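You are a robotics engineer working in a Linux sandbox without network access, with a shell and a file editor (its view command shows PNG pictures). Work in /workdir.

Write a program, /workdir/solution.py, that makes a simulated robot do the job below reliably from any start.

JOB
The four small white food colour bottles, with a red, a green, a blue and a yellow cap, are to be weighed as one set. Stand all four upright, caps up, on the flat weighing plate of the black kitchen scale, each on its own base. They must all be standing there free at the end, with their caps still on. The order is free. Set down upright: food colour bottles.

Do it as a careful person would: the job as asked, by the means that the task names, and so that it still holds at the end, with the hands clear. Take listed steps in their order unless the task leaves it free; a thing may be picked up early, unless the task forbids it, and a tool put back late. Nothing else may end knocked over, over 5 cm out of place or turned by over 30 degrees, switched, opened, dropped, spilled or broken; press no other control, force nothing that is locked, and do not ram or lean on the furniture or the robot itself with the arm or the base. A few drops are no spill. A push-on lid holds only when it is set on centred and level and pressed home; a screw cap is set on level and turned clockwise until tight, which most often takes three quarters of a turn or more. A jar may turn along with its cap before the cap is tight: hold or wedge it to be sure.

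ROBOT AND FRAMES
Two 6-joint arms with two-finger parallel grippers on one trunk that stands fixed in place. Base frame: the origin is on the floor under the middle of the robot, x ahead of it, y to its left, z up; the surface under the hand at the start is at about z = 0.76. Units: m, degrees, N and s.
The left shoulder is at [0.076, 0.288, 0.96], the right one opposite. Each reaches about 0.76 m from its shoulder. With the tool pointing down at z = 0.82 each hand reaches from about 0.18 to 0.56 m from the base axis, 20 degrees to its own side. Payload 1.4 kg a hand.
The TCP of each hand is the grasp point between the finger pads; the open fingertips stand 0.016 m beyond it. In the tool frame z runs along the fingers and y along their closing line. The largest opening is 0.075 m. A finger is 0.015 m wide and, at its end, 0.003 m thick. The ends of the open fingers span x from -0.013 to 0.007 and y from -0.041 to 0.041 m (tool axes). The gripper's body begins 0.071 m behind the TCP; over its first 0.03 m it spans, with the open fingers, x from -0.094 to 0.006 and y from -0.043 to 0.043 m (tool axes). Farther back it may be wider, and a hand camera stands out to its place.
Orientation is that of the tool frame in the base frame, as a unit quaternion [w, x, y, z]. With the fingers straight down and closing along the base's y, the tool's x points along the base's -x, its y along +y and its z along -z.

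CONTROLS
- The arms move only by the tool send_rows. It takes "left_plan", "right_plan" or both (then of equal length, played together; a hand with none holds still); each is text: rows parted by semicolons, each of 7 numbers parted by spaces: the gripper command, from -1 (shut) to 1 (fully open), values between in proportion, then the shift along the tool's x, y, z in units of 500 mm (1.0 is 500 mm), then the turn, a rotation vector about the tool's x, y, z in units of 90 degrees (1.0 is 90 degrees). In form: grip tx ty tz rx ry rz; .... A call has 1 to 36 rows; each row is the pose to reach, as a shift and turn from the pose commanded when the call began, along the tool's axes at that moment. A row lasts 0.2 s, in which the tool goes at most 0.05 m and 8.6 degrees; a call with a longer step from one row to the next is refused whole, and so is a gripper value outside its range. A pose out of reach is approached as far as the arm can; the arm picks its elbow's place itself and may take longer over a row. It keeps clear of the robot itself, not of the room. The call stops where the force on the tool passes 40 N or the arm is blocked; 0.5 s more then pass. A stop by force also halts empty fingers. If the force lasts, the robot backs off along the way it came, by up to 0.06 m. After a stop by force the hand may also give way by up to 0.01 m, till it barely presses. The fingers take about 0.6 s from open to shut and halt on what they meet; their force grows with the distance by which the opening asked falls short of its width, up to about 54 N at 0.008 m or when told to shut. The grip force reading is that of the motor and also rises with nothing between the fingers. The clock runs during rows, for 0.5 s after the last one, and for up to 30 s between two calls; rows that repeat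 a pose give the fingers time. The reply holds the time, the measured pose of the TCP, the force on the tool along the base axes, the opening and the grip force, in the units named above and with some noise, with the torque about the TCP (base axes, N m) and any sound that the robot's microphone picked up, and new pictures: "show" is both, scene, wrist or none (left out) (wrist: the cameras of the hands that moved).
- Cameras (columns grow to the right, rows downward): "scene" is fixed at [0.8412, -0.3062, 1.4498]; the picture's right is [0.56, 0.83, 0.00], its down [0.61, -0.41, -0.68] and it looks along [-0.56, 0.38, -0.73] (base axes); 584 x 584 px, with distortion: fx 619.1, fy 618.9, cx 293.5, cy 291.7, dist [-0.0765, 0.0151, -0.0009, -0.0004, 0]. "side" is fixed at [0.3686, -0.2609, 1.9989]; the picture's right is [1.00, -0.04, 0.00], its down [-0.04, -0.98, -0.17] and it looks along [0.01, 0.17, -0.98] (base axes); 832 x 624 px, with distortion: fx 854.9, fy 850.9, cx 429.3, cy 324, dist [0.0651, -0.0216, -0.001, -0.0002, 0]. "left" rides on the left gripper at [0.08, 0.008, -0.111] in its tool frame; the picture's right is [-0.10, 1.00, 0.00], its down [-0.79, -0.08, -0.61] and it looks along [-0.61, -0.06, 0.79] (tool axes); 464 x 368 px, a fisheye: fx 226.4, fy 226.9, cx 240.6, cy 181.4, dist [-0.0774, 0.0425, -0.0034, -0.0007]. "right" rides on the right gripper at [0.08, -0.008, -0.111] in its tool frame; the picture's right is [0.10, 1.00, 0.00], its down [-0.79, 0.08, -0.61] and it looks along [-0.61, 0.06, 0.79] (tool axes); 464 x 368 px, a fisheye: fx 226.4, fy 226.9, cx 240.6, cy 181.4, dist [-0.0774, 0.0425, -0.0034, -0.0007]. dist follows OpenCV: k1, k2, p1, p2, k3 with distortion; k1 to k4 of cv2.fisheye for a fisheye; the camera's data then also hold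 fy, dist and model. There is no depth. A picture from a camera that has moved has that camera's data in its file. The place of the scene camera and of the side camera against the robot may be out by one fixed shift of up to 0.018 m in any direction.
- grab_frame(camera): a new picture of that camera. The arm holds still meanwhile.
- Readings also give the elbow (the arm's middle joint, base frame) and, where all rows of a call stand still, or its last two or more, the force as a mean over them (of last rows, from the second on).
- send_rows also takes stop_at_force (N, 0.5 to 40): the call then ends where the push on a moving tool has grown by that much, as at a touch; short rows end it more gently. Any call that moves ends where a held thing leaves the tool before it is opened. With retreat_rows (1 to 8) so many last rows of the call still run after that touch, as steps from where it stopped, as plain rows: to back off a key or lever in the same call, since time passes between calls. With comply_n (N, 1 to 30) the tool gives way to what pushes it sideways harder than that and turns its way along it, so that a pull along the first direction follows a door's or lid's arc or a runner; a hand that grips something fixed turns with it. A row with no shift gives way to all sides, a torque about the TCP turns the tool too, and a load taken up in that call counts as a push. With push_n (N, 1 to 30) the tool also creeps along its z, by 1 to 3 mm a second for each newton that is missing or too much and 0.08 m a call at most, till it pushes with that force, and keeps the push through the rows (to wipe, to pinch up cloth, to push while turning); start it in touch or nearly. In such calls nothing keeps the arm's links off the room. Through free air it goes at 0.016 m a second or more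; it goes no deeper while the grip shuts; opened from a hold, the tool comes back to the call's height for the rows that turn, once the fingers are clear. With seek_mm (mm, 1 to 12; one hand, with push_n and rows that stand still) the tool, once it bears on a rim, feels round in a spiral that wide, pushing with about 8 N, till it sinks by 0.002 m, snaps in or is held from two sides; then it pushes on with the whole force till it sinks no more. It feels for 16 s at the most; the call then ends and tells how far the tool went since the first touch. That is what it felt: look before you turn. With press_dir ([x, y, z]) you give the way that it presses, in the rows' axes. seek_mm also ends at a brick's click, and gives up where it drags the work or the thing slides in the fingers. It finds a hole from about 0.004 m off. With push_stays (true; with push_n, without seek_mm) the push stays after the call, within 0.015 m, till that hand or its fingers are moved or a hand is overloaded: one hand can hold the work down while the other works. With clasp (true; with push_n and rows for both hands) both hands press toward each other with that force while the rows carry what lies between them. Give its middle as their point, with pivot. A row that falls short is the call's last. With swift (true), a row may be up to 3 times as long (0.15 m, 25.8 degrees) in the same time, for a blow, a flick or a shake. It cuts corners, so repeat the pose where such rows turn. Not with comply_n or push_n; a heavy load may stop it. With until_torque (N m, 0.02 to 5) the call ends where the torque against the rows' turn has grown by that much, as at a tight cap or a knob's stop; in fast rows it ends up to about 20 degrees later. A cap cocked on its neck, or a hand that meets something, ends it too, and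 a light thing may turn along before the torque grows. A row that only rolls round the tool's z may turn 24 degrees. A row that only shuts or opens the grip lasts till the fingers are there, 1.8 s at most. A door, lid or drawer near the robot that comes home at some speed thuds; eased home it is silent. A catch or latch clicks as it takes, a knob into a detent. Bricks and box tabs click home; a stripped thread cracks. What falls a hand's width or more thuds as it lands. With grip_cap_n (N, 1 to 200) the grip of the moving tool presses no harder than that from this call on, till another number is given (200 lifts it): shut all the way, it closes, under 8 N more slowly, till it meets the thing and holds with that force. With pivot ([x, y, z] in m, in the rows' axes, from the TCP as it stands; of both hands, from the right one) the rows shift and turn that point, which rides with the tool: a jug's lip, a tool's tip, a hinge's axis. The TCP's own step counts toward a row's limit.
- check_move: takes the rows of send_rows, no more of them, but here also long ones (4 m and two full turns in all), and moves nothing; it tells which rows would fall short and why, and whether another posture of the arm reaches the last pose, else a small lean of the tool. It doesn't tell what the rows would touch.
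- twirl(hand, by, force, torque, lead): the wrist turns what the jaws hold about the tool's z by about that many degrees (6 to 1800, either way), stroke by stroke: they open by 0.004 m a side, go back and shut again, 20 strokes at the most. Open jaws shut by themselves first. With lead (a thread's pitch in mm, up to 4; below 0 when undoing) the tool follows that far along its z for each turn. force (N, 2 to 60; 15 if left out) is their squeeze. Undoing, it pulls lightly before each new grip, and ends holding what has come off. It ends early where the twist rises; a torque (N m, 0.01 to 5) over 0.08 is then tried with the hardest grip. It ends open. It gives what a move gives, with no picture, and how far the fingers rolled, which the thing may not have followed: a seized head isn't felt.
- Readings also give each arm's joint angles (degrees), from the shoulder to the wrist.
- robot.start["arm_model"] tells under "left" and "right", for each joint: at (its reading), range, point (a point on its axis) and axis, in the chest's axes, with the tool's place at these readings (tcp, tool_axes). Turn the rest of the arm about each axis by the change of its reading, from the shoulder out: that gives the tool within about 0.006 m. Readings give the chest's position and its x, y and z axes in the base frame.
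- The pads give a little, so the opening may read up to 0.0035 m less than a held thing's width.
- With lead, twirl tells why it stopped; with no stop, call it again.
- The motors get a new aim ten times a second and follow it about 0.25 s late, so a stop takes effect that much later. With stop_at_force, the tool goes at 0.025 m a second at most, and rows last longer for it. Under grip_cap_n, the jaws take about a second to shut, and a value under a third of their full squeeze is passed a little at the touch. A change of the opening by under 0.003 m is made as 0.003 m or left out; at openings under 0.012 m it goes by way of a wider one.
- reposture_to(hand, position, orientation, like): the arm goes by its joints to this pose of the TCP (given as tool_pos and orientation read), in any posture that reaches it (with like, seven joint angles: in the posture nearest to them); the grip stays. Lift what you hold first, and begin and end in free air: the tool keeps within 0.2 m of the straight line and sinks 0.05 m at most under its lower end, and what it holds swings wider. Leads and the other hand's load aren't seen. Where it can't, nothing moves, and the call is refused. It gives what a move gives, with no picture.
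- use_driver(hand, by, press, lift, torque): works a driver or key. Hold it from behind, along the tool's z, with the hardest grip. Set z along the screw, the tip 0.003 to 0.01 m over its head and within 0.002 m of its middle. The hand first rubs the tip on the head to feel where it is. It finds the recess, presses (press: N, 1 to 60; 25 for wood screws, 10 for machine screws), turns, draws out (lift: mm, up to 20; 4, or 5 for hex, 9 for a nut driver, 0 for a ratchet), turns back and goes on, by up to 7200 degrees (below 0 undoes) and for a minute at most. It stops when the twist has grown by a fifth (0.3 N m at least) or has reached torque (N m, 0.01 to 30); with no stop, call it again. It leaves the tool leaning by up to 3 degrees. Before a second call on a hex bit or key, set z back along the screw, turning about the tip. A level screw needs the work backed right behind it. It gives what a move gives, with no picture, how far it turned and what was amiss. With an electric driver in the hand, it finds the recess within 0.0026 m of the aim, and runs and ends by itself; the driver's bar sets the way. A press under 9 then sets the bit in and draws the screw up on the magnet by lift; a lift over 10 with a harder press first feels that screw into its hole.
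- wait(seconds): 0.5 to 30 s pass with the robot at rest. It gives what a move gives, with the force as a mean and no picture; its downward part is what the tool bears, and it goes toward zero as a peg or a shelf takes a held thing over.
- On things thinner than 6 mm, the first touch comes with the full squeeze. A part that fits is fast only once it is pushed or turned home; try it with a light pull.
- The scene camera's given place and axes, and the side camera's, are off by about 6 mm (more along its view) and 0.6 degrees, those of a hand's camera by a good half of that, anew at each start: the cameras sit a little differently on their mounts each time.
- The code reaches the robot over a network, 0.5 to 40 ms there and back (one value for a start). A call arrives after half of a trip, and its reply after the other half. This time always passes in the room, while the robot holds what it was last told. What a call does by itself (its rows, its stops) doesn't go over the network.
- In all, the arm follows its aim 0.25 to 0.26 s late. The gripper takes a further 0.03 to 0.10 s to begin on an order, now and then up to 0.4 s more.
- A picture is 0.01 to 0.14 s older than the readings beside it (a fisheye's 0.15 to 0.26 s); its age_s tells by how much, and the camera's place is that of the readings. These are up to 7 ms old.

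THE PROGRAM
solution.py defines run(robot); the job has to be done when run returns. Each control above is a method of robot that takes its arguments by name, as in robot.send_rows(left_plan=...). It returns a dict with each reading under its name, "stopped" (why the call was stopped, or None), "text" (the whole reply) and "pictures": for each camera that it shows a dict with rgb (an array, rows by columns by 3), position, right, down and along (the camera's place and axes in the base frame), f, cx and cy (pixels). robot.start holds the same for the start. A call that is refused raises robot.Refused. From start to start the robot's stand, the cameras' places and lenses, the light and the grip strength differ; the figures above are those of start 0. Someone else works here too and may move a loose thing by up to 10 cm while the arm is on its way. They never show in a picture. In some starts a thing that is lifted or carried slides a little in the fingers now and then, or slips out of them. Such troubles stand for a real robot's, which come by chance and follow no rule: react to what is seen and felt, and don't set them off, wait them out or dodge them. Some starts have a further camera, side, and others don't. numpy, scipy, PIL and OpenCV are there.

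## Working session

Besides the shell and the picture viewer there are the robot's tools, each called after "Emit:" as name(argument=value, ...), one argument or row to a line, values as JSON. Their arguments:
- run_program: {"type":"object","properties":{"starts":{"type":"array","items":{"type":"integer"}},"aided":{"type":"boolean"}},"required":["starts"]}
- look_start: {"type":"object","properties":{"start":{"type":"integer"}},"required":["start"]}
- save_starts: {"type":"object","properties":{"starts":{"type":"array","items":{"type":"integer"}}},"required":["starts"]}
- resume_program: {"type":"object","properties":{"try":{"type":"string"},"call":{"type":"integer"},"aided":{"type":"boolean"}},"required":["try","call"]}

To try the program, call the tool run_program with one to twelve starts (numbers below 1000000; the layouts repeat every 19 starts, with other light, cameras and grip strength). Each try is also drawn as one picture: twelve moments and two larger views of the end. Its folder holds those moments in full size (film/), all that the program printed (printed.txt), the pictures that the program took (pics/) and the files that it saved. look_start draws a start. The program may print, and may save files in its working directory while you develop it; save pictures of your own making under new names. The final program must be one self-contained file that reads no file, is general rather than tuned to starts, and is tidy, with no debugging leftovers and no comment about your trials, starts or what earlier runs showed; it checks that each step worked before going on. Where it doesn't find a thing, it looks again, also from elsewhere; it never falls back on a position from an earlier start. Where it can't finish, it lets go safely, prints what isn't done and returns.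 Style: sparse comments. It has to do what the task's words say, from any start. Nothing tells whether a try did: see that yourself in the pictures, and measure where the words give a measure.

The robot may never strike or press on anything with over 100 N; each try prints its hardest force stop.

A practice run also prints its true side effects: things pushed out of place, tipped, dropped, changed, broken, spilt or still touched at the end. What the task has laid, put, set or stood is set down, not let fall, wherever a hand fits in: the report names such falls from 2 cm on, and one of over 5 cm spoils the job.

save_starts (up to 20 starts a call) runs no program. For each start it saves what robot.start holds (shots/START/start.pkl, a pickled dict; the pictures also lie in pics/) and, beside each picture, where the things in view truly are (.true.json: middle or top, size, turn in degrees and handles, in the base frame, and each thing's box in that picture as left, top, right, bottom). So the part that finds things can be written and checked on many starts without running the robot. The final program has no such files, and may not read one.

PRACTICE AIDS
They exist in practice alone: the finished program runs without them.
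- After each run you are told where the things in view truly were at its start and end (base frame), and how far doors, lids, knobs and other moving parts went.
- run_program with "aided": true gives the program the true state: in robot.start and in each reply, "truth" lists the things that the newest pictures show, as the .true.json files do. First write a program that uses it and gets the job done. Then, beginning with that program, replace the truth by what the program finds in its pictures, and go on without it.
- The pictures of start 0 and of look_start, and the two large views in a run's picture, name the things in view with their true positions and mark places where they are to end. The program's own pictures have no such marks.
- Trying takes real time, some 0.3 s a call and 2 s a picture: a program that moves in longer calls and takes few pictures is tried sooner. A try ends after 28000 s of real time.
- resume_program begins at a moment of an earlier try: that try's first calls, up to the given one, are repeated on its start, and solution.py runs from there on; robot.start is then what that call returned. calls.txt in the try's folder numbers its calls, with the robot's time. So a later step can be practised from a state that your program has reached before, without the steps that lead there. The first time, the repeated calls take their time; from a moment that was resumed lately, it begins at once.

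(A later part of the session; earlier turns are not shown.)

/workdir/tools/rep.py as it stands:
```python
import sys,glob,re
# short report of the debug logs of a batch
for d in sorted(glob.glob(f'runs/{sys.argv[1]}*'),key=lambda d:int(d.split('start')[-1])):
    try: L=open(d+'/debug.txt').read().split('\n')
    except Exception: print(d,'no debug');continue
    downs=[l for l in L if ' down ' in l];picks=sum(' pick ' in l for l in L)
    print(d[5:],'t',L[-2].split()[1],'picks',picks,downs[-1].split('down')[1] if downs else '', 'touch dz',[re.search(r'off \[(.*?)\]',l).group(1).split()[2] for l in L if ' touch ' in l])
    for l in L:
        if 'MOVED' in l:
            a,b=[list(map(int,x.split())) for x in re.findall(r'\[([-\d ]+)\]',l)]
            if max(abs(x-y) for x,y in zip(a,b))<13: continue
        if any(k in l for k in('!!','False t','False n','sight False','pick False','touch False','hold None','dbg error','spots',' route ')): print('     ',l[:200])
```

```bash
cd /workdir && ls && ls runs | tail -30 && python3 tools/rep.py 008
```

```text
build.sh
pics
runs
shots
solution.py
src
start0
tools
view
003_start0
004_start1
004_start2
004_start3
004_start4
004_start5
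004_start6
005_start0
006_start0
007_start0
008_start0
008_start1
008_start3
008_start7
008_start8
008_start9
008_start0 t 157.7 picks 4  {'b': [42, 36, 0], 'r': [-30, 35, 0], 'g': [-33, -35, 0], 'y': [49, -32, 0]} touch dz ['-3', '-2', '-5', '-3']
008_start1 t 185.8 picks 5  {'y': [43, -32, 0], 'b': [43, 35, 0], 'g': [-28, -35, 0], 'r': [-32, 33, 0]} touch dz ['-2', '-2', '0', '-4', '-3']
       88  94.2  firm False t19 h49 err[ 0 21  7] true z/tilt [823   2] w0.0303 loose=True fit(t17 h49 y0 s1.00)
008_start3 t 159.4 picks 4  {'b': [47, -31, 0], 'g': [-34, -42, 0], 'y': [40, 40, 0], 'r': [-28, 36, 0]} touch dz ['-3', '0', '-5', '-2']
       85  96.2  firm False t28 h41 err[ 0  3 -1] true z/tilt [829   5] w0.0311 loose=False fit(t34 h40 y0 s1.00)
008_start7 t 187.6 picks 5  {'b': [43, 37, 0], 'y': [35, -36, 0], 'g': [-34, -37, 0], 'r': [-25, 36, 0]} touch dz ['-1', '-1', '-2', '-1', '0']
008_start8 t 156.0 picks 4  {'y': [45, -34, 0], 'b': [-23, -31, 0], 'r': [-22, 45, 0], 'g': [44, 40, 0]} touch dz ['0', '0', '-2', '-1']
008_start9 t 149.2 picks 4  {'b': [45, -33, 0], 'y': [40, 40, 0], 'g': [-33, -37, 0], 'r': [-28, 39, 0]} touch dz ['-1', '-1', '-1', '-1']
```

```bash
cd /workdir && wc -l src/* tools/* && cat src/a_head.py src/b_vision.py
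```

```text
  128 src/a_head.py
  339 src/b_vision.py
  202 src/c_arm.py
  230 src/d_plan.py
  439 src/e_job.py
   13 tools/camlib.py
   10 tools/data.py
   32 tools/exp1.py
   45 tools/exp2.py
   12 tools/exp3.py
   31 tools/explib.py
   28 tools/lib.py
   12 tools/mont.py
   12 tools/rect.py
   12 tools/rep.py
   11 tools/summ.py
   73 tools/tail.py
   17 tools/th1.py
   20 tools/th2.py
   22 tools/tp1.py
   17 tools/tp2.py
   18 tools/tv1.py
   22 tools/tv2.py
   32 tools/tv3.py
   24 tools/tv4.py
 1801 total
"""Stand the four food colour bottles on the weighing plate of the kitchen scale."""
import functools
import itertools
from dataclasses import dataclass

import cv2
import numpy as np
from scipy import ndimage
from scipy.spatial.transform import Rotation

UP = np.array([0.0, 0.0, 1.0])
LEVEL = 1 - UP
ACROSS = np.array([0.0, 1.0, 0.0])  # the fingers' closing line, in the tool's axes
TABLE_Z = 0.76

HUES = {'red': -3, 'green': 130, 'blue': -136, 'yellow': 45}
BODY_R, CAP_R = 0.016, 0.010
BAND_LOW, BAND_TOP, SHOULDER, CAP_LOW, CAP_MID, HEIGHT = 0.044, 0.051, 0.055, 0.070, 0.078, 0.086

# The scale's own x axis runs from its display to its far end.
SCALE_HALF = np.array([0.1085, 0.083])
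SCALE_CORNER, SCALE_HEIGHT = 0.02, 0.018
PLATE_Z = TABLE_Z + SCALE_HEIGHT
PLATE_MID, PLATE_HALF = np.array([0.018, 0.0]), np.array([0.070, 0.073])
DISPLAY_MID, DISPLAY_HALF = np.array([-0.086, 0.0]), np.array([0.0125, 0.030])


def norm(v):
    return np.linalg.norm(v, axis=-1)


def unit(v):
    return v / (norm(v)[..., None] + 1e-12)


def dot(a, b):
    return (a * b).sum(-1)


def heading(angle):
    return np.stack([np.cos(angle), np.sin(angle), np.zeros_like(angle, float)], -1)


def bearing(v):
    return np.arctan2(v[..., 1], v[..., 0])


def box_distance(xy, half, corner=0.0):
    """Signed distance from a rounded box that is centred on the origin."""
    over = np.abs(xy) - half + corner
    return norm(np.maximum(over, 0)) + np.minimum(over.max(-1), 0) - corner


@dataclass
class Bottle:
    foot: np.ndarray
    axis: np.ndarray
    score: float = 1.0

    def at(self, height):
        return self.foot + height * self.axis

    @property
    def middle(self):
        return self.at(HEIGHT / 2)

    @property
    def upright(self):
        return self.axis[2] > 0.85

    @property
    def lowest(self):
        return self.foot[2] + min(HEIGHT * self.axis[2], 0) - BODY_R * norm(self.axis[:2])

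    def moved(self, shift):
        return Bottle(self.foot + shift, self.axis, self.score)

    def squared(self):
        """Exactly upright or exactly level."""
        axis = UP if self.upright else heading(bearing(self.axis))
        return Bottle(self.at(SHOULDER) - SHOULDER * axis, axis, self.score)

    def centred(self):
        """In the tool's axes: as the closed fingers hold it, midway between them."""
        return Bottle(self.foot * (1 - ACROSS), unit(self.axis * (1 - ACROSS)))

    def near(self, other, distance):
        return norm(self.middle - other.middle) < distance and dot(self.axis, other.axis) > 0.9

    def spheres(self):
        return self.at(np.array([[0.012], [0.03], [0.048], [0.076]])), np.array([0.018, 0.016, 0.016, 0.012])

    def distance(self, points):
        height = (points - self.foot) @ self.axis
        outward = norm(points - self.at(height[..., None])) - np.interp(height, (SHOULDER, CAP_LOW), (BODY_R, CAP_R))
        return np.hypot(np.maximum(outward, 0), height - np.clip(height, 0, HEIGHT))


@dataclass
class Scale:
    top: np.ndarray
    yaw: float
    score: float = 1.0

    @property
    def axes(self):
        return heading(self.yaw + np.array([0, np.pi / 2]))

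    def local(self, points):
        return (points - self.top) @ self.axes.T

    def world(self, xy):
        return self.top + xy @ self.axes

    def edge_distance(self, points):
        return box_distance(self.local(points), SCALE_HALF, SCALE_CORNER)

    def near(self, other, distance):
        return norm(self.top - other.top) < distance and np.cos(self.yaw - other.yaw) > 0.99

    def level(self, point):
        """The height of the surface under a point."""
        return PLATE_Z if self.edge_distance(point) < 0 else TABLE_Z

    def plate_margin(self, bottle):
        return -box_distance(self.local(bottle.foot) - PLATE_MID, PLATE_HALF) - BODY_R


# ---------------------------------------------------------------- seeing

SURE_BOTTLE, SURE_HELD, SURE_SCALE = 0.55, 0.4, 0.6
CELL = 0.01
GRID = np.stack(np.meshgrid(np.arange(0.1, 0.9, CELL), np.arange(-0.7, 0.7, CELL), [TABLE_Z], indexing='ij'), -1)[:, :, 0]


class View:
    """A picture with its camera model. `hidden` marks what the robot itself covers."""

    def __init__(self, picture, shift=0.0, tcp=None):
        self.rgb = np.asarray(picture['rgb'], np.float32)[..., :3]
        self.eye = np.asarray(picture['position'], float) + shift
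        self.axes = np.array([picture['right'], picture['down'], picture['along']], float)
        self.focal = np.array([picture['f'], picture.get('fy', picture['f'])], float)
        self.centre = np.array([picture['cx'], picture['cy']], float)
        self.dist = np.asarray(picture.get('dist', np.zeros(5)), float)
        self.fisheye = picture.get('model') == 'fisheye'
        self.tcp = tcp
        self.hidden = np.zeros(self.rgb.shape[:2], np.uint8)
        if self.fisheye:
            rows, cols = np.indices(self.hidden.shape)
            self.hidden[np.hypot(cols - self.centre[0], rows - self.centre[1]) > self.focal[0]] = 1

    def project(self, points):
        p = (points - self.eye) @ self.axes.T
        k = self.dist
        if self.fisheye:
            r = norm(p[..., :2]) + 1e-12
            t = np.minimum(np.arctan2(r, p[..., 2]), 1.6)
            t2 = t * t
            xy = p[..., :2] * (t * (1 + t2 * (k[0] + t2 * (k[1] + t2 * (k[2] + t2 * k[3])))) / r)[..., None]
        else:
            x, y = np.moveaxis(np.clip(p[..., :2] / np.maximum(p[..., 2:], 1e-3), -1.2, 1.2), -1, 0)
            r2 = x * x + y * y
            gain = 1 + r2 * (k[0] + r2 * (k[1] + r2 * k[4]))
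            xy = np.stack([x * gain + 2 * k[2] * x * y + k[3] * (r2 + 2 * x * x),
                           y * gain + 2 * k[3] * x * y + k[2] * (r2 + 2 * y * y)], -1)
        return xy * self.focal + self.centre

    def ray(self, pixel):
        xy = ((np.asarray(pixel, float) - self.centre) / self.focal).reshape(1, 1, 2)
        undo = cv2.fisheye.undistortPoints if self.fisheye else cv2.undistortPoints
        return unit(np.append(undo(xy, np.eye(3), self.dist), 1) @ self.axes)

    def slide_to(self, point, z):
        """The point of the same line of sight that lies at height z."""
        sight = point - self.eye
        return self.eye + sight * (z - self.eye[2]) / min(sight[2], -1e-3)

    def hide(self, centres, radii, margin):
        radii = radii + margin
        ranges = norm(centres - self.eye)
        ahead = ((centres - self.eye) @ self.axes[2] > 0) & (ranges > radii + 0.01)
        sizes = self.focal[0] * radii / np.maximum(ranges, 1e-3)
        for (u, v), size in zip(self.project(centres[ahead]), sizes[ahead]):
            cv2.circle(self.hidden, (int(u), int(v)), int(size + 1), 1, -1)

    def shows(self, pixels):
        return sample(self.hidden, pixels, outside=1, order=0) == 0

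    def tint(self, colour):
        """Per pixel: a field that is linear across the colour's edges, and the colour's share."""
        r, g, b = np.moveaxis(self.rgb, -1, 0)
        chroma = (r - (g + b) / 2 + 0.866j * (g - b)) * np.exp(-1j * np.radians(HUES[colour]))
        amount = chroma.real - 0.8 * np.abs(chroma.imag)
        value = self.rgb.max(-1)
        return amount - 0.15 * value, np.clip((amount / (value + 12) - 0.13) / 0.15, 0, 1)


def sample(image, pixels, outside=0.0, order=1):
    return ndimage.map_coordinates(image, [pixels[..., 1], pixels[..., 0]], order=order, cval=outside)


def fit_outline(view, field, outline, prior, count, reaches, least_step, masked=False):
    """Fit the parameters of `outline` to the places where `field` falls off outward.

    outline(x) gives the points, the same nudged along the edge, and nudged outward.
    prior(x) gives residuals in standard deviations. Returns x, which points matched, which show.
    """
    x = np.zeros(count)
    for reach in reaches:
        pixels, ahead, beyond = view.project(outline(x))
        normals = unit((ahead - pixels)[:, ::-1] * [1, -1])
        normals *= np.sign(dot(normals, beyond - pixels))[:, None]
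        steps = np.arange(-reach - 1, reach + 1.01, 0.5)
        lines = pixels[:, None] + steps[:, None] * normals[:, None]
        profile = sample(field, lines, outside=np.nan)
        if masked:
            profile[~view.shows(lines)] = np.nan
        fall = profile[:, :-4] - profile[:, 4:]
        shown = np.isfinite(fall[:, fall.shape[1] // 2])
        fall = np.nan_to_num(fall)
        steps = steps[2:-2]
        peak = np.argmax(fall * (1 - 0.4 * np.abs(steps) / reach), 1).clip(1, len(steps) - 2)
        before, best, after = (fall[np.arange(len(peak)), peak + d] for d in (-1, 0, 1))
        offsets = steps[peak] + np.clip(0.25 * (after - before) / np.maximum(2 * best - before - after, 1e-6), -0.5, 0.5)
        found = shown & (best > least_step)
        nudges = x + 1e-4 * np.eye(count)
        slopes = np.array([dot(view.project(outline(n)[0]) - pixels, normals) for n in nudges]).T / 1e-4
        pull = prior(x)
        pull_slopes = np.array([prior(n) - pull for n in nudges]).T / 1e-4
        noise = max(0.6, reach / 4)
        change = np.zeros(count)
        for spread in (4, 2, 1.5, 1.5):
            weight = found / np.hypot(1, (offsets - slopes @ change) / (spread * noise)) ** 2 / noise
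            change = np.linalg.lstsq(np.vstack([slopes * weight[:, None], pull_slopes]),
                                     np.r_[offsets * weight, -pull], rcond=None)[0]
        x = x + change
    return x, found & (np.abs(offsets - slopes @ change) < reaches[-1] - 0.6), shown


def marks(radius, angles, heights, face=0):
    """Points on a bottle as (radius, angle from the side facing the camera, height, face).

    face 1 or -1: on the near or far side when seen from above the cap, swapped from below.
    """
    return np.array([(radius, np.radians(a), h, face) for a in angles for h in np.atleast_1d(heights)])


def edge_marks(points, along, outward):
    return np.stack([points, points + (*along, 0), points + (*outward, 0)])


ARC = (-66, -48, -30, -10, 10, 30, 48, 66)
ROUND, LENGTHWISE = (0, 0.02, 0), (0, 0, 1e-3)
SIDE_EDGES = np.concatenate([
    edge_marks(marks(CAP_R, (-86, 86), (0.073, 0.076, 0.079, 0.082)), LENGTHWISE, (1e-3, 0, 0)),
    edge_marks(marks(BODY_R, (-85, 85), (0.046, 0.0475, 0.049)), LENGTHWISE, (1e-3, 0, 0)),
    edge_marks(marks(BODY_R, ARC, BAND_TOP), ROUND, (0, 0, 1e-3)),
    edge_marks(marks(BODY_R, ARC, BAND_LOW), ROUND, (0, 0, -1e-3))], 1)
FREE_EDGES = np.hstack([SIDE_EDGES, edge_marks(marks(CAP_R - 0.0005, ARC[1:-1], HEIGHT, -1), ROUND, (1e-3, 0, 1e-3))])
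CAP_PATCH = np.vstack([marks(0.007, (-90, 0, 90), (0.074, 0.082), 1), marks(0.007, (-45, 0, 45), 0.084, -1)])
BY_CAP_PATCH = np.vstack([marks(0.0135, (-90, 90), (0.074, 0.079, 0.084)), marks(0.013, (-50, 0, 50), 0.089, -1)])
SHOULDER_PATCH = marks(0.015, (-50, -25, 0, 25, 50), 0.058)
BAND_PATCH = marks(BODY_R, ARC, (BAND_LOW + BAND_TOP) / 2)
LABEL_PATCH = np.vstack([marks(BODY_R, ARC[1:-1], 0.038), marks(0.021, (-90, 90), 0.047)])


def on_bottle(points, foot, axis, eye):
    foot, axis = foot[..., None, :], axis[..., None, :]
    sight = eye - foot - CAP_MID * axis
    rise = dot(sight, axis)[..., None]
    front = unit(sight - rise * axis)
    radius, angle, height, face = np.moveaxis(points[..., None], -2, 0)
    flip = np.where(face == 0, 1, face * np.sign(rise))
    return foot + height * axis + radius * (np.cos(angle) * flip * front + np.sin(angle) * np.cross(axis, front))


def bottle_scores(view, tint, foot, axis):
    """How well a coloured cap, a white shoulder and a coloured band show at these poses (0 to 1)."""
    def means(patch):
        pixels = view.project(on_bottle(patch, foot, axis, view.eye))
        return [sample(image, pixels).mean(-1) for image in tint]

    cap, by_cap, shoulder, band, label = map(means, (CAP_PATCH, BY_CAP_PATCH, SHOULDER_PATCH, BAND_PATCH, LABEL_PATCH))
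    white = (shoulder[0] + label[0]) / 2
    contrast = (band[0] - white) / np.maximum(cap[0] - white, 10)
    sight = foot + BAND_TOP * axis - view.eye
    thickness = (BAND_TOP - BAND_LOW) * view.focal[0] * norm(np.cross(sight, axis)) / dot(sight, sight)
    banded = np.clip((contrast + 0.06) / (np.clip(0.2 * thickness - 0.2, 0, 0.8) + 0.1), 0, 1)
    return np.clip(cap[1] - 0.7 * by_cap[1], 0, 1) * (1 - np.maximum(shoulder[1], label[1])) * (0.25 + 0.75 * banded)


def refine_bottle(view, tint, guess, edges, hold_place, hold_axis):
    """Fit a bottle's pose; the rows of the two matrices tie its shift and its lean to the guess."""
    across = np.linalg.svd(guess.axis[None])[2][1:]

    def pose(x):
        axis = unit(guess.axis + x[3:] @ across)
        return guess.middle + x[:3] - HEIGHT / 2 * axis, axis

    size = view.focal[0] / norm(guess.middle - view.eye)
    reaches = np.maximum(np.array([0.003, 0.003, 0.002, 0.001]) * size, 2).round()
    x = fit_outline(view, tint[0], lambda x: on_bottle(edges, *pose(x), view.eye),
                    lambda x: np.r_[hold_place @ x[:3], hold_axis @ (x[3:] @ across)], 5, reaches, 6)[0]
    return Bottle(*pose(x), float(bottle_scores(view, tint, *pose(x))))


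def find_held(view, colour, tool, before):
    """Where the bottle sits between the fingers now, in the tool's axes."""
    tint = view.tint(colour)
    slides, shifts, offsets, turns = np.array(list(itertools.product(
        np.arange(-0.014, 0.06, 0.002), np.arange(-0.012, 0.0121, 0.006), (-0.004, 0, 0.004),
        np.radians(np.arange(-42, 43, 7))))).T[..., None]
    side = np.cross(ACROSS, before.axis)
    axes = np.cos(turns) * before.axis + np.sin(turns) * side
    middles = before.middle - slides * tool.R[2] * (1 - ACROSS) + shifts * side + offsets * ACROSS
    feet, axes = tool.world(middles - HEIGHT / 2 * axes), axes @ tool.R.T
    scores = bottle_scores(view, tint, feet, axes)
    best = np.argmax(scores * ((1 - 0.4 * np.abs(turns)) * (1 - 10 * np.abs(shifts)))[:, 0])
    found = refine_bottle(view, tint, Bottle(feet[best], axes[best]), SIDE_EDGES,
                          tool.R.T / [[0.008], [0.005], [0.008]], tool.R.T / [[0.1], [0.03], [0.1]])
    return tool.relative(found)


def cap_spots(view, share):
    """Lines of sight to round spots of the colour, each with the range at which it has a cap's size."""
    depth = cv2.distanceTransform((cv2.blur(share, (3, 3)) > 0.5).astype(np.uint8), cv2.DIST_L2, cv2.DIST_MASK_PRECISE)
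    peaks, count = ndimage.label((depth > 2) & (depth >= cv2.dilate(depth, np.ones((7, 7))) - 0.3))
    for index, box in enumerate(ndimage.find_objects(peaks), 1):
        rows, cols = np.nonzero(peaks[box] == index)
        pixel = cols.mean() + box[1].start, rows.mean() + box[0].start
        yield view.ray(pixel), view.focal[0] * CAP_R / depth[box].max()


def find_bottles(view, colour):
    """The bottles of this colour that stand or lie at table height in the view, best first."""
    tint = view.tint(colour)
    axes = np.vstack([UP, heading(np.radians(np.arange(0, 360, 12)))])
    levels = TABLE_Z + np.where(axes[:, 2] > 0, CAP_MID, BODY_R)
    found = []
    for ray, reach in cap_spots(view, tint[1]):
        if view.tcp is None:
            ranges = (levels[:, None] + SCALE_HEIGHT / 2 - view.eye[2]) / min(ray[2], -0.01)
            likely = np.abs(np.log(ranges / reach)) < 0.45
        else:
            ranges = np.tile(reach * np.geomspace(0.66, 1.25, 12), (len(axes), 1))
            likely = np.abs(view.eye[2] + ranges * ray[2] - levels[:, None] - SCALE_HEIGHT / 2) < 0.025 + 0.11 * ranges
            likely &= ranges < 0.5
        caps = view.eye + ranges[..., None] * ray
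        likely &= (caps[..., 0] > 0.1) & (norm(caps[..., :2]) < 0.95)
        for family in (axes[:, 2] > 0, axes[:, 2] == 0):
            which, step = np.nonzero(likely & family[:, None])
            if not len(which):
                continue
            lifts = np.array([-0.002, 0.001, 0.004, 0.007])[:, None, None]
            feet = caps[which, step] + (lifts - CAP_MID) * axes[which]
            scores = bottle_scores(view, tint, feet, axes[which])
            lift, best = np.unravel_index(scores.argmax(), scores.shape)
            if scores.max() > 0.2:
                guess = Bottle(feet[lift, best], axes[which[best]])
                height, lean = (0.003, 0.01) if view.tcp is None else (0.03, 0.05)
                leans = np.array([lean, lean, lean] if guess.upright else [0.2, 0.2, 0.05])
                found.append(refine_bottle(view, tint, guess, FREE_EDGES,
                                           np.diag(1 / np.array([0.03, 0.03, height])), np.diag(1 / leans)))
    return sorted(found, key=lambda bottle: -bottle.score)


def scale_rim(spacing=0.01):
    """Points round the scale's top and their outward directions, in its own axes."""
    inner = SCALE_HALF - SCALE_CORNER
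    points, normals = [], []
    for quarter, signs in enumerate(((1, 1), (-1, 1), (-1, -1), (1, -1))):
        corner = inner * signs
        for out in heading(np.radians(90 * quarter + np.array([15, 45, 75])))[:, :2]:
            points.append(corner + SCALE_CORNER * out)
            normals.append(out)
        out, along = heading(np.radians(90 * quarter + np.array([90, 180])))[:, :2]
        for step in np.arange(spacing / 2, 2 * abs(inner @ along), spacing):
            points.append(corner + SCALE_CORNER * out + step * along)
            normals.append(out)
    return np.array(points), np.array(normals)


RIM, RIM_OUT = scale_rim()


def display_contrast(view, scale):
    """How much lighter and greener the display's place is than the same place at the other end."""
    grid = np.array(list(itertools.product((-0.6, 0, 0.6), np.linspace(-0.8, 0.8, 7)))) * DISPLAY_HALF + DISPLAY_MID
    lit = view.rgb @ np.float32([-2, 5, -2])
    levels = []
    for sign in (1, -1):
        pixels = view.project(scale.world(sign * grid))
        shown = view.shows(pixels)
        levels.append(np.percentile(sample(lit, pixels[shown]), 70) if shown.sum() > 5 else np.nan)
    return np.nan_to_num((levels[0] - levels[1]) / max(levels[0], levels[1], 1))


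def refine_scale(view, guess):
    """Fit the rim. Also gives the tilt and the height by which a hand's camera turns out to be off."""
    on_hand = view.tcp is not None
    pivot = view.tcp if on_hand else view.eye
    spread = np.array([0.03, 0.03, 0.012, 0.06, 0.06, 0.2] if on_hand else [0.03, 0.03, 3e-4, 2e-4, 2e-4, 0.2])

    def outline(x):
        scale = Scale(guess.top + x[:3], guess.yaw + x[5])
        rim, out = scale.world(RIM), RIM_OUT @ scale.axes
        # Where the rim faces the camera, the dark side wall lies under it.
        rim = rim - np.where(dot(view.eye - rim, out) > 0, 0.7 * SCALE_HEIGHT, 0)[:, None] * UP
        points = np.stack([rim, rim + 1e-3 * np.cross(UP, out), rim + 1e-3 * out])
        return pivot + (points - pivot) @ Rotation.from_rotvec([x[3], x[4], 0]).as_matrix()

    grey = view.rgb.mean(-1)
    size = view.focal[0] / norm(guess.top - view.eye)
    reaches = np.maximum(np.array([0.016, 0.012, 0.008, 0.006, 0.006]) * size, 3).round()
    x, matched, shown = fit_outline(view, -grey, outline, lambda x: x / spread, 6, reaches,
                                    0.1 * np.percentile(grey, 80), masked=True)
    score = matched.sum() / (0.75 * shown.sum() + 0.25 * len(shown))
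    return Scale(guess.top + x[:3] * LEVEL, guess.yaw + x[5], score), Rotation.from_rotvec([x[3], x[4], 0]), x[2]


def find_scale(view, near=None):
    """The scale as a dark slab of the right outline, or None. Finding it also levels a hand camera's view."""
    cell = 0.005
    middle, span = (np.array([0.5, 0.0]), (0.5, 0.7)) if near is None else (near.top[:2], (0.28, 0.28))
    xs, ys = (middle[i] + np.arange(-span[i], span[i], cell) for i in (0, 1))
    pixels = view.project(np.stack(np.meshgrid(xs, ys, [PLATE_Z], indexing='ij'), -1)[:, :, 0])
    shown = view.shows(pixels)
    if shown.sum() < 500:
        return None
    grey = sample(view.rgb.mean(-1), pixels)
    light = np.where(shown, np.clip(4 * grey / np.percentile(grey[shown], 85) - 2.3, -1, 1), 0).astype(np.float32)
    offsets = np.stack(np.meshgrid(*[np.arange(-32, 33) * cell] * 2, [0], indexing='ij'), -1)[:, :, 0]
    peaks = []
    for yaw in np.radians(np.arange(-90, 90, 5)):
        rim = Scale(np.zeros(3), yaw).edge_distance(offsets)
        inside, outside = (rim < -0.002) & (rim > -0.022), (rim > 0.004) & (rim < 0.024)
        kernel = np.float32(outside / outside.sum() - inside / inside.sum())
        match = cv2.filter2D(light, -1, kernel, borderType=cv2.BORDER_CONSTANT)
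        i, j = np.unravel_index(match.argmax(), match.shape)
        peaks.append(Scale(np.array([xs[i], ys[j], PLATE_Z]), yaw, match[i, j]))
    guess = max(peaks, key=lambda peak: peak.score)
    if guess.score < 0.5:
        return None
    usual = bearing(guess.top) if near is None else near.yaw
    if display_contrast(view, guess) + (0.2 if near is None else 0.8) * np.cos(guess.yaw - usual) < 0:
        guess.yaw += np.pi
    scale, tilt, rise = refine_scale(view, guess)
    if scale.score < SURE_SCALE:
        return None
    if view.tcp is not None:
        view.eye, view.axes = view.tcp + tilt.apply(view.eye - view.tcp) - rise * UP, tilt.apply(view.axes)
    return scale


def bare_cells(view, scale):
    """Which cells of the table's grid show at all, and which have the colour found round the scale."""
    pixels = view.project(GRID)
    shown = view.shows(pixels) & (view.eye[2] - TABLE_Z > 0.4 * norm(GRID - view.eye))
    ring = shown & (np.abs(scale.edge_distance(GRID) - 0.055) < 0.03)
    if ring.sum() < 50:
        return ring & False, ring & False
    colours = np.stack([sample(plane, pixels) for plane in cv2.split(cv2.blur(view.rgb, (3, 3)))], -1)
    ratios = colours / np.maximum(np.median(colours[ring], 0), 1)
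    return shown, shown & (np.ptp(ratios, axis=-1) < 0.1) & (np.abs(ratios.mean(-1) - 0.95) < 0.33)
```

```bash
cd /workdir && cat src/c_arm.py src/d_plan.py
```

```text
# ---------------------------------------------------------------- the arms' shape and reach

@dataclass
class Pose:
    """One or many poses of a tool: positions (..., 3) and axes as columns (..., 3, 3)."""
    p: np.ndarray
    R: np.ndarray

    def __getitem__(self, index):
        return Pose(self.p[index], self.R[index])

    def moved(self, shift):
        p = self.p + shift
        return Pose(p, np.broadcast_to(self.R, p.shape + (3,)))

    def world(self, points):
        return self.p[..., None, :] + points @ np.swapaxes(self.R, -1, -2)

    def carry(self, bottle):
        """A bottle that is given in the tool's axes, in the base frame."""
        return Bottle(self.p + self.R @ bottle.foot, self.R @ bottle.axis, bottle.score)

    def relative(self, bottle):
        return Bottle((bottle.foot - self.p) @ self.R, bottle.axis @ self.R, bottle.score)


def tool_axes(toward, tilt, up=UP):
    """Fingers pointing against `up`, leaning by `tilt` toward `toward`, closing across both."""
    tilt = np.asarray(tilt, float)[..., None]
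    z = toward * np.sin(tilt) - up * np.cos(tilt)
    y = np.broadcast_to(np.cross(up, toward), z.shape)
    return np.stack([np.cross(y, z), y, z], -1)


def backing(pose):
    """The way by which the open hand leaves a bottle, and against which it comes in."""
    return unit(UP - pose.R[..., 2])


def turn_between(start, end):
    return Rotation.from_matrix(np.swapaxes(start.R, -1, -2) @ end.R).as_rotvec()


def between(start, end, parts):
    turns = Rotation.from_rotvec(np.multiply.outer(parts, turn_between(start, end))).as_matrix()
    return Pose(start.p + np.multiply.outer(parts, end.p - start.p), start.R @ turns)


def trace(stations, step, turn=0.1):
    """Poses at most a step and a turn apart, from just after the first station through the others."""
    legs = []
    for start, end in zip(stations, stations[1:]):
        count = int(max(norm(end.p - start.p) / step, norm(turn_between(start, end)) / turn)) + 1
        legs.append(between(start, end, np.arange(1, count + 1) / count))
    return Pose(np.concatenate([leg.p for leg in legs]), np.concatenate([leg.R for leg in legs]))


def rod(start, end, count):
    return np.linspace(start, end, count) / 1000


@functools.lru_cache
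def hand_spheres(width):
    """The hand as spheres (x, y, z, radius) in the tool's axes; y is first taken from a finger's pad."""
    finger = np.vstack([
        rod((3, 2, 13, 3), (2, 4, -18, 5), 5), rod((-10, 2, 13, 3), (-19, 4, -18, 5), 5),
        rod((-8, 4, -8, 5), (-8, 5, -20, 5), 2), rod((0, 7, -28, 7), (-5, 12, -58, 12), 4),
        rod((-12, 7, -28, 7), (-22, 12, -58, 12), 4), rod((-24, 6, -28, 6), (-42, 12, -58, 12), 4),
        rod((-56, 12, -64, 9), (-87, 12, -66, 8), 3)]) + (0, width / 2, 0, 0)
    body = [rod((x, -29, -86, 17), (x, 29, -86, 17), 4) for x in (-8, -32, -56, -80)]
    wrist = rod((-44, 0, -110, 33), (-44, 0, -170, 36), 4)
    camera = np.vstack([rod((86, -8, -119, 20), (86, 8, -119, 20), 2), rod((0, 0, -124, 11), (66, 0, -122, 13), 6)])
    return np.vstack([finger, finger * (1, -1, 1, 1), *body, wrist, camera])


GRIPPER_SPHERES = len(hand_spheres(0.0)) - 8  # all but those of the camera and its stalk


class Linkage:
    """Closed-form kinematics of one arm, with its dimensions taken from the robot's own model."""

    def __init__(self, model, chest):
        points, axes = np.array(model['point']), np.array(model['axis'])
        at = np.radians(model['at'])
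        self.base = chest + np.r_[points[0, :2], points[1, 2]]
        self.offset = norm(points[1, :2] - points[0, :2])
        upper, fore = points[3] - points[1], points[4] - points[3]
        self.upper, self.fore = norm(upper), norm(fore)
        self.straight = at[3] - np.arccos(dot(unit(upper), unit(fore)))
        wrist = points[5] + axes[5] * dot(points[4] - points[5], axes[5])
        self.neck = norm(wrist - points[4])
        self.tool = np.array(model['tool_axes']) @ (np.array(model['tcp']) - wrist)
        self.limits = np.radians(model['range'])[[1, 3, 4, 5, 6]]

    def solve(self, pose):
        """The least margin to a joint limit or to the stretched arm (radians), and the joints' places."""
        wrist = pose.p - pose.R @ self.tool
        azimuth = bearing(wrist - self.base)
        out, across = heading(azimuth), heading(azimuth + np.pi / 2)
        z = pose.R[..., 2]
        lean = dot(z, across)
        neck = unit(z - lean[..., None] * across)
        knuckle = wrist - self.neck * neck
        shoulder = self.base + self.offset * out
        r, h = dot(knuckle - shoulder, out), (knuckle - shoulder)[..., 2]
        cosine = (r * r + h * h - self.upper ** 2 - self.fore ** 2) / (2 * self.upper * self.fore)
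        bend = np.arccos(np.clip(cosine, -1, 1))
        lift = np.arctan2(r, h) - np.arctan2(self.fore * np.sin(bend), self.upper + self.fore * np.cos(bend))
        pitch = np.pi - np.arctan2(dot(neck, out), -neck[..., 2]) - lift - bend - self.straight
        roll = np.arccos(np.clip(dot(pose.R[..., 1], unit(across - lean[..., None] * z)), -1, 1))
        angles = np.stack([lift, bend + self.straight, pitch, np.arccos(np.clip(lean, -1, 1)), roll], -1)
        margin = np.minimum(angles - self.limits[:, 0], self.limits[:, 1] - angles).min(-1)
        margin = np.minimum(np.minimum(margin, 0.5 * (bend - 0.2)), np.radians(110) - np.abs(azimuth))
        elbow = shoulder + self.upper * (np.sin(lift)[..., None] * out + np.cos(lift)[..., None] * UP)
        motor = wrist + 0.06 * np.cross(neck, across)
        return margin, (shoulder, elbow, knuckle, wrist, motor)

    def spheres(self, pose, width):
        """Centres (..., n, 3) and radii (n) of the hand and the wrist."""
        hand = hand_spheres(width)
        joints = np.stack(self.solve(pose)[1][2:], -2)
        return np.concatenate([pose.world(hand[:, :3]), joints], -2), np.r_[hand[:, 3], 0.05, 0.04, 0.042]

    def links(self, pose):
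        shoulder, elbow, knuckle = self.solve(pose)[1][:3]
        centres = np.vstack([np.linspace(shoulder, elbow, 8), np.linspace(elbow, knuckle, 8)])
        return centres, np.full(len(centres), 0.045)


OPEN, AJAR = 0.075, 0.054
GRIP_FORCE = 28
SLOW, STEADY, BRISK = 0.01, 0.018, 0.03  # metres a row


class Hand:
    """One arm. Rows count from the last commanded pose, which is kept in `aim`."""

    def __init__(self, robot, side):
        self.robot, self.side = robot, side
        self.linkage = Linkage(robot.start['arm_model'][side], np.array(robot.start['chest position']))
        self.read(robot.start)
        self.aim, self.opening = self.pose, self.width
        self.offset = np.zeros(3)  # where the readings put a thing, less where the map has it
        self.camera_shift = np.zeros(3)  # in the tool's axes
        self.load = None

    def read(self, reply):
        w, *xyz = reply[f'{self.side}_orientation']
        self.pose = Pose(np.array(reply[f'{self.side}_tool_pos']), Rotation.from_quat([*xyz, w]).as_matrix())
        self.width = reply[f'{self.side}_width']

    def play(self, poses, **options):
        """Send the poses as rows. False if the arm was stopped or fell short."""
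        grip = np.full(len(poses.p), np.clip(2 * self.opening / OPEN - 1, -1, 1))
        rows = np.c_[grip, (poses.p - self.aim.p) @ self.aim.R / 0.5, turn_between(self.aim, poses) / (np.pi / 2)]
        plan = '; '.join(' '.join(f'{value:.5f}' for value in row) for row in [*rows, rows[-1]])
        reply = self.robot.send_rows(**{f'{self.side}_plan': plan}, **options)
        self.read(reply)
        done = not reply['stopped'] and 'short by' not in reply['text'] and norm(self.pose.p - poses.p[-1]) < 0.035
        self.aim = poses[-1] if done else self.pose
        return done

    def follow(self, stations, speed=BRISK):
        poses = trace([self.aim, *stations], speed)
        return all(self.play(poses[first:first + 24]) for first in range(0, len(poses.p), 24))

    def shift(self, shift, speed=SLOW):
        return self.follow([self.aim.moved(shift)], speed)

    def servo(self, goal, tolerance=0.005, axes=1.0):
        """Go on by what the readings say is missing along these axes, as the soft joints trail their command."""
        if not self.follow([Pose(self.aim.p + (goal.p - self.pose.p) * axes, goal.R)], SLOW):
            return False
        miss = (goal.p - self.pose.p) * axes
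        return norm(miss) < tolerance or self.shift(0.6 * miss)

    def set_opening(self, opening):
        self.opening = opening
        self.play(self.aim[None], grip_cap_n=GRIP_FORCE)

    def lower_to(self, goal):
        """Go down in small steps until the tool no longer follows, then take the pressure off."""
        top, stalls = self.pose.p[2], 0
        way = goal.p + 0.012 * UP - self.pose.p
        if way[2] < 0 and not self.shift(way):
            return True
        for _ in range(18):
            height = self.pose.p[2]
            if not self.shift(-0.004 * UP):
                return True
            stalls = stalls + 1 if height - self.pose.p[2] < 0.001 else 0
            # The joints stick at the outset, so an early stall counts only if it lasts.
            if stalls >= (4 if top - height < 0.005 else 2 if height > goal.p[2] + 0.007 else 1):
                self.shift(0.003 * stalls * UP)
                return True
        return False

    def spheres(self):
        return [np.concatenate(parts) for parts in zip(self.linkage.spheres(self.pose, self.width),
                                                       self.linkage.links(self.pose))]


# ---------------------------------------------------------------- planning

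BLOCKED = 100.0  # the cost of a collision or of a pose out of reach
BAR_FRONT, BAR_TOP = 0.15, 0.835  # the robot's own crossbar
CLUTTER_TOP = TABLE_Z + 0.07
CARRY_Z = TABLE_Z + 0.045  # the height of a carried bottle's lowest point
LOOK_BACK, NEAR_BACK = 0.125, 0.05
SLOT_SPREAD = 0.035
SWINGS = np.radians(np.arange(-165, 166, 15))


def strain(gap, tight, good):
    """0 from a good gap on, 1 at a tight one."""
    return np.clip((good - gap) / (good - tight), 0, 3) ** 3 + BLOCKED * (gap < 0)


def grid_value(field, points):
    cells = (points[..., :2] - GRID[0, 0, :2]) / CELL
    return ndimage.map_coordinates(field, [cells[..., 0], cells[..., 1]], order=1, mode='nearest')


def grips(bottle):
    """Ways to hold the bottle, as its pose in the tool's axes, each with a cost."""
    if bottle.upright:
        choices = itertools.product((8, 18, 27, 35, 42, 48, 54, 60, 66), (0.033, 0.04, 0.047))
    else:
        choices = itertools.product((-90, -66, -55, -45, -35, 50, 55, 60, 66, 90, 115, 130, 142), (0.034, 0.042))
    for degrees, height in choices:
        tilt = np.radians(degrees)
        axis = -np.array([np.sin(tilt), 0, np.cos(tilt)])
        foot = -height * axis
        if not bottle.upright:
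            # Keep the fingertips off the surface that the bottle lies on.
            down = np.sign(tilt) * np.cross(ACROSS, axis)
            foot += (max(down @ (-0.013, 0, 0.016), down @ (0.007, 0, 0.016)) - 0.01) * down
        yield 30 * (height - 0.033) + 0.3 * ((min(abs(degrees), 90) - 20) / 40) ** 2, Bottle(foot, axis)


def holds(held, goal, base):
    """The tool poses that have the held bottle at the goal, and how far each swings from the arm's plane."""
    tilt = np.arctan2(-held.axis[0], -held.axis[2])
    if goal.upright:
        swings, toward = SWINGS, heading(bearing(goal.foot - base) + SWINGS)
    else:
        swings, toward = np.zeros(1), -np.sign(tilt) * UP[None]
    R = tool_axes(toward, tilt, goal.axis)
    return Pose(goal.foot - R @ held.foot, R), swings


@dataclass
class Hold:
    cost: float = np.inf
    pose: Pose = None
    goal: Bottle = None


@dataclass
class Transfer:
    cost: float = np.inf
    hand: Hand = None
    colour: str = None
    held: Bottle = None
    grasp: Pose = None
    opening: float = OPEN
    goals: object = None  # a function that lists (cost, place) from the map as it then is


class Table:
    """The map of the work place, and what can be done in it without touching anything."""

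    def __init__(self, hands):
        self.hands = hands
        self.scale = None
        self.bottles = {}
        self.to_clutter = np.ones(GRID.shape[:2])
        self.bare_within = np.zeros(GRID.shape[:2])

    def chart(self, views):
        """Note where the views show bare table, and where things other than the scale and the bottles."""
        for view, bottle in itertools.product(views, self.bottles.values()):
            view.hide(*bottle.spheres(), 0.014)
        shown, bare = np.any([bare_cells(view, self.scale) for view in views], 0)
        clutter = ndimage.binary_opening(shown & ~bare & (self.scale.edge_distance(GRID) > 0.035), np.ones((2, 2)))
        self.to_clutter = np.minimum(CELL * ndimage.distance_transform_edt(np.pad(~clutter, 1))[1:-1, 1:-1], 1)
        self.bare_within = CELL * ndimage.distance_transform_edt(ndimage.binary_closing(bare))

    def rested(self, bottle):
        bottle = bottle.squared()
        return bottle.moved((self.scale.level(bottle.middle) - bottle.lowest) * UP)

    def in_sight(self, view, bottle):
        """Move a bottle along the view's line of sight until it rests on the scale or on the table."""
        bottle = bottle.squared()
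        mark = bottle.at(SHOULDER)
        for level in (PLATE_Z, TABLE_Z):
            seated = bottle.moved(view.slide_to(mark, level + mark[2] - bottle.lowest) - mark)
            if self.scale.edge_distance(seated.middle) < -0.008:
                break
        return self.rested(seated)

    def bottle_gap(self, centres, radii, skip):
        gaps = [(bottle.distance(centres) - radii).min(-1) for colour, bottle in self.bottles.items() if colour != skip]
        return np.min(gaps, 0, initial=1.0)

    def costs(self, hand, poses, opening, skip=None, held=None):
        """For each pose, how near it comes to the arm's limits and to other things."""
        centres, radii = hand.linkage.spheres(poses, opening)
        if held is not None:
            centres, radii = np.concatenate([centres, poses.world(held.spheres()[0])], -2), np.r_[radii, held.spheres()[1]]

        def gap(sideways, top):
            return (np.hypot(np.maximum(sideways, 0), np.maximum(centres[..., 2] - top, 0)) - radii).min(-1)

        ground = gap(0, TABLE_Z)
        if self.scale is not None:
            ground = np.minimum(ground, gap(self.scale.edge_distance(centres), PLATE_Z))
        other = next(other for other in self.hands if other is not hand)
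        other_centres, other_radii = other.spheres()
        apart = norm(centres[..., ::4, None, :] - other_centres[::3]) - radii[::4, None] - other_radii[::3]
        return (strain(hand.linkage.solve(poses.moved(hand.offset))[0] - 0.02, 0.04, 0.2)
                + strain(self.bottle_gap(centres, radii, skip), 0.006, 0.024)
                + strain(ground, 0.003, 0.016)
                + strain(gap(centres[..., 0] - BAR_FRONT, BAR_TOP), 0.01, 0.04)
                + strain(apart.min((-1, -2)) - 0.02, 0.01, 0.06)
                + np.minimum(strain(gap(grid_value(self.to_clutter, centres), CLUTTER_TOP), 0.002, 0.02), 1.5))

    def best_hold(self, hand, colour, held, goals, opening, like=None):
        """The cheapest way to have the bottle at one of the goals, with room for the hand to come and go."""
        best = Hold()
        for cost, goal in goals:
            if cost >= best.cost:
                continue
            poses, swings = holds(held, goal, hand.linkage.base)
            reached = hand.linkage.solve(poses.moved(hand.offset))[0] > 0.02
            if not reached.any():
                continue
            poses, swings = poses[reached], swings[reached]
            ways = np.multiply.outer((0, 0.02, 0.045, 0.08, LOOK_BACK, 0), backing(poses))
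            ways[-1] = (CARRY_Z - goal.lowest) * UP
            costs = cost + self.costs(hand, poses.moved(ways), opening, colour).max(0) + 0.25 * swings ** 2
            if like is not None:
                costs += 0.5 * norm(turn_between(like, poses))
            if costs.min() < best.cost:
                best = Hold(costs.min(), poses[costs.argmin()], goal)
        return best

    def best_transfer(self, hand, colour, goals, like=None):
        best = Transfer()
        bottle, places = self.bottles[colour], goals()
        for (cost, held), (extra, opening) in itertools.product(grips(bottle), ((0, OPEN), (0.6, AJAR))):
            if cost + extra >= best.cost:
                continue
            pick = self.best_hold(hand, colour, held, [(cost + extra, bottle)], opening, like)
            if pick.cost < min(best.cost, BLOCKED):
                total = pick.cost + self.best_hold(hand, colour, held, places, AJAR).cost
                if total < min(best.cost, BLOCKED):
                    best = Transfer(total, hand, colour, held, pick.pose, opening, goals)
        return best

    def ranked(self, goals, colour, count, tight=0.012, good=0.032):
        """The cheapest goals that are clear of the other bottles."""
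        goals = [(cost + strain(self.bottle_gap(*goal.spheres(), colour) - 0.004, tight, good), goal) for cost, goal in goals]
        return sorted((pair for pair in goals if pair[0] < BLOCKED), key=lambda pair: pair[0])[:count]

    def slots(self, hand, colour):
        """Places on the plate. Those that later bottles would bar come first."""
        steps = np.array(list(itertools.product((-1, -0.5, 0, 0.5, 1), repeat=2)))
        feet = self.scale.world(PLATE_MID + SLOT_SPREAD * steps)
        source = np.mean([bottle.foot for name, bottle in self.bottles.items()
                          if name == colour or self.scale.plate_margin(bottle) < 0], 0)
        depth = 14 * norm((feet - hand.linkage.base)[:, :2]) + 10 * norm(feet - source)
        costs = depth.max() - depth + 2.0 * (np.abs(steps).min(1) < 1)
        goals = self.ranked([(cost, Bottle(foot, UP)) for cost, foot in zip(costs, feet)], colour, 8, 0.008, 0.026)
        return [(cost - min(goals[0][0], 1.5), goal) for cost, goal in goals]

    @staticmethod
    def handy(hand, points, farthest=0.56):
        distance = norm((points - hand.linkage.base)[..., :2])
        return (distance > 0.3) & (distance < farthest)

    def spots(self, hand, colour, lying=False):
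        """Roomy places on the bare table from which this hand can take the bottle on."""
        feet = GRID[::4, ::4].reshape(-1, 3)
        room, farthest = (0.07, 0.42) if lying else (0.045, 0.54)
        feet = feet[(grid_value(self.bare_within, feet) > room) & (self.scale.edge_distance(feet) > room + 0.015)
                    & self.handy(hand, feet, farthest)]
        if lying:
            goals = [Bottle(foot + BODY_R * UP - HEIGHT / 2 * axis, axis) for foot in feet
                     for axis in heading(bearing(foot - hand.linkage.base) + np.radians((-102, 102, 180)))]
        else:
            goals = [Bottle(foot, UP) for foot in feet]
        costs = [3 * norm(goal.middle - self.bottles[colour].middle) for goal in goals]
        return self.ranked(zip(costs, goals), colour, 45, 0.04, 0.08)

    def refuges(self, colour, bottle):
        """Flat places close under a bottle that is working loose."""
        shifts = np.vstack([np.zeros(3), *(reach * heading(np.arange(8) * np.pi / 4) for reach in (0.02, 0.04, 0.07))])
        goals = []
        for shift in shifts:
            goal = self.rested(bottle.moved(shift))
            centres, radii = goal.spheres()
            on_table = (self.scale.edge_distance(centres) - radii).min() > 0.012
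            if on_table or (goal.upright and self.scale.plate_margin(goal) > 0.005):
                cluttered = on_table and grid_value(self.to_clutter, centres).min() < 0.03
                goals.append((25 * norm(shift) + 3 * cluttered, goal))
        return self.ranked(goals, colour, 8)

    def route(self, hand, goal, opening, colour=None, held=None):
        """The stations of the best way to the goal. A load stays as low as it can."""
        start = hand.aim
        aside = heading(bearing(goal.p - start.p) + np.pi / 2)
        choices = sorted((rise * (3 if held is None else 25) + 5 * abs(detour) + 0.3 * level, rise, detour, level)
                         for rise in (0, 0.02, 0.045, 0.075, 0.11) for detour in (0, -0.04, 0.04, -0.09, 0.09)
                         for level in (False, True))
        best = np.inf, None
        for cost, rise, detour, level in choices:
            if cost >= best[0]:
                break
            first, last = start.moved(rise * UP), goal.moved(rise * UP)
            middle = between(first, last, 0.5).moved(detour * aside)
            if level:
                middle = Pose(middle.p, tool_axes(heading(bearing(middle.p - hand.linkage.base)), 0.4))
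            stations = [first, middle, last, goal] if rise else [middle, goal]
            costs = self.costs(hand, trace([start, *stations], 0.015), opening, colour, held)
            cost += costs.max() + 0.1 * costs.sum()
            if cost < best[0]:
                best = cost, stations
        return best[1]
```

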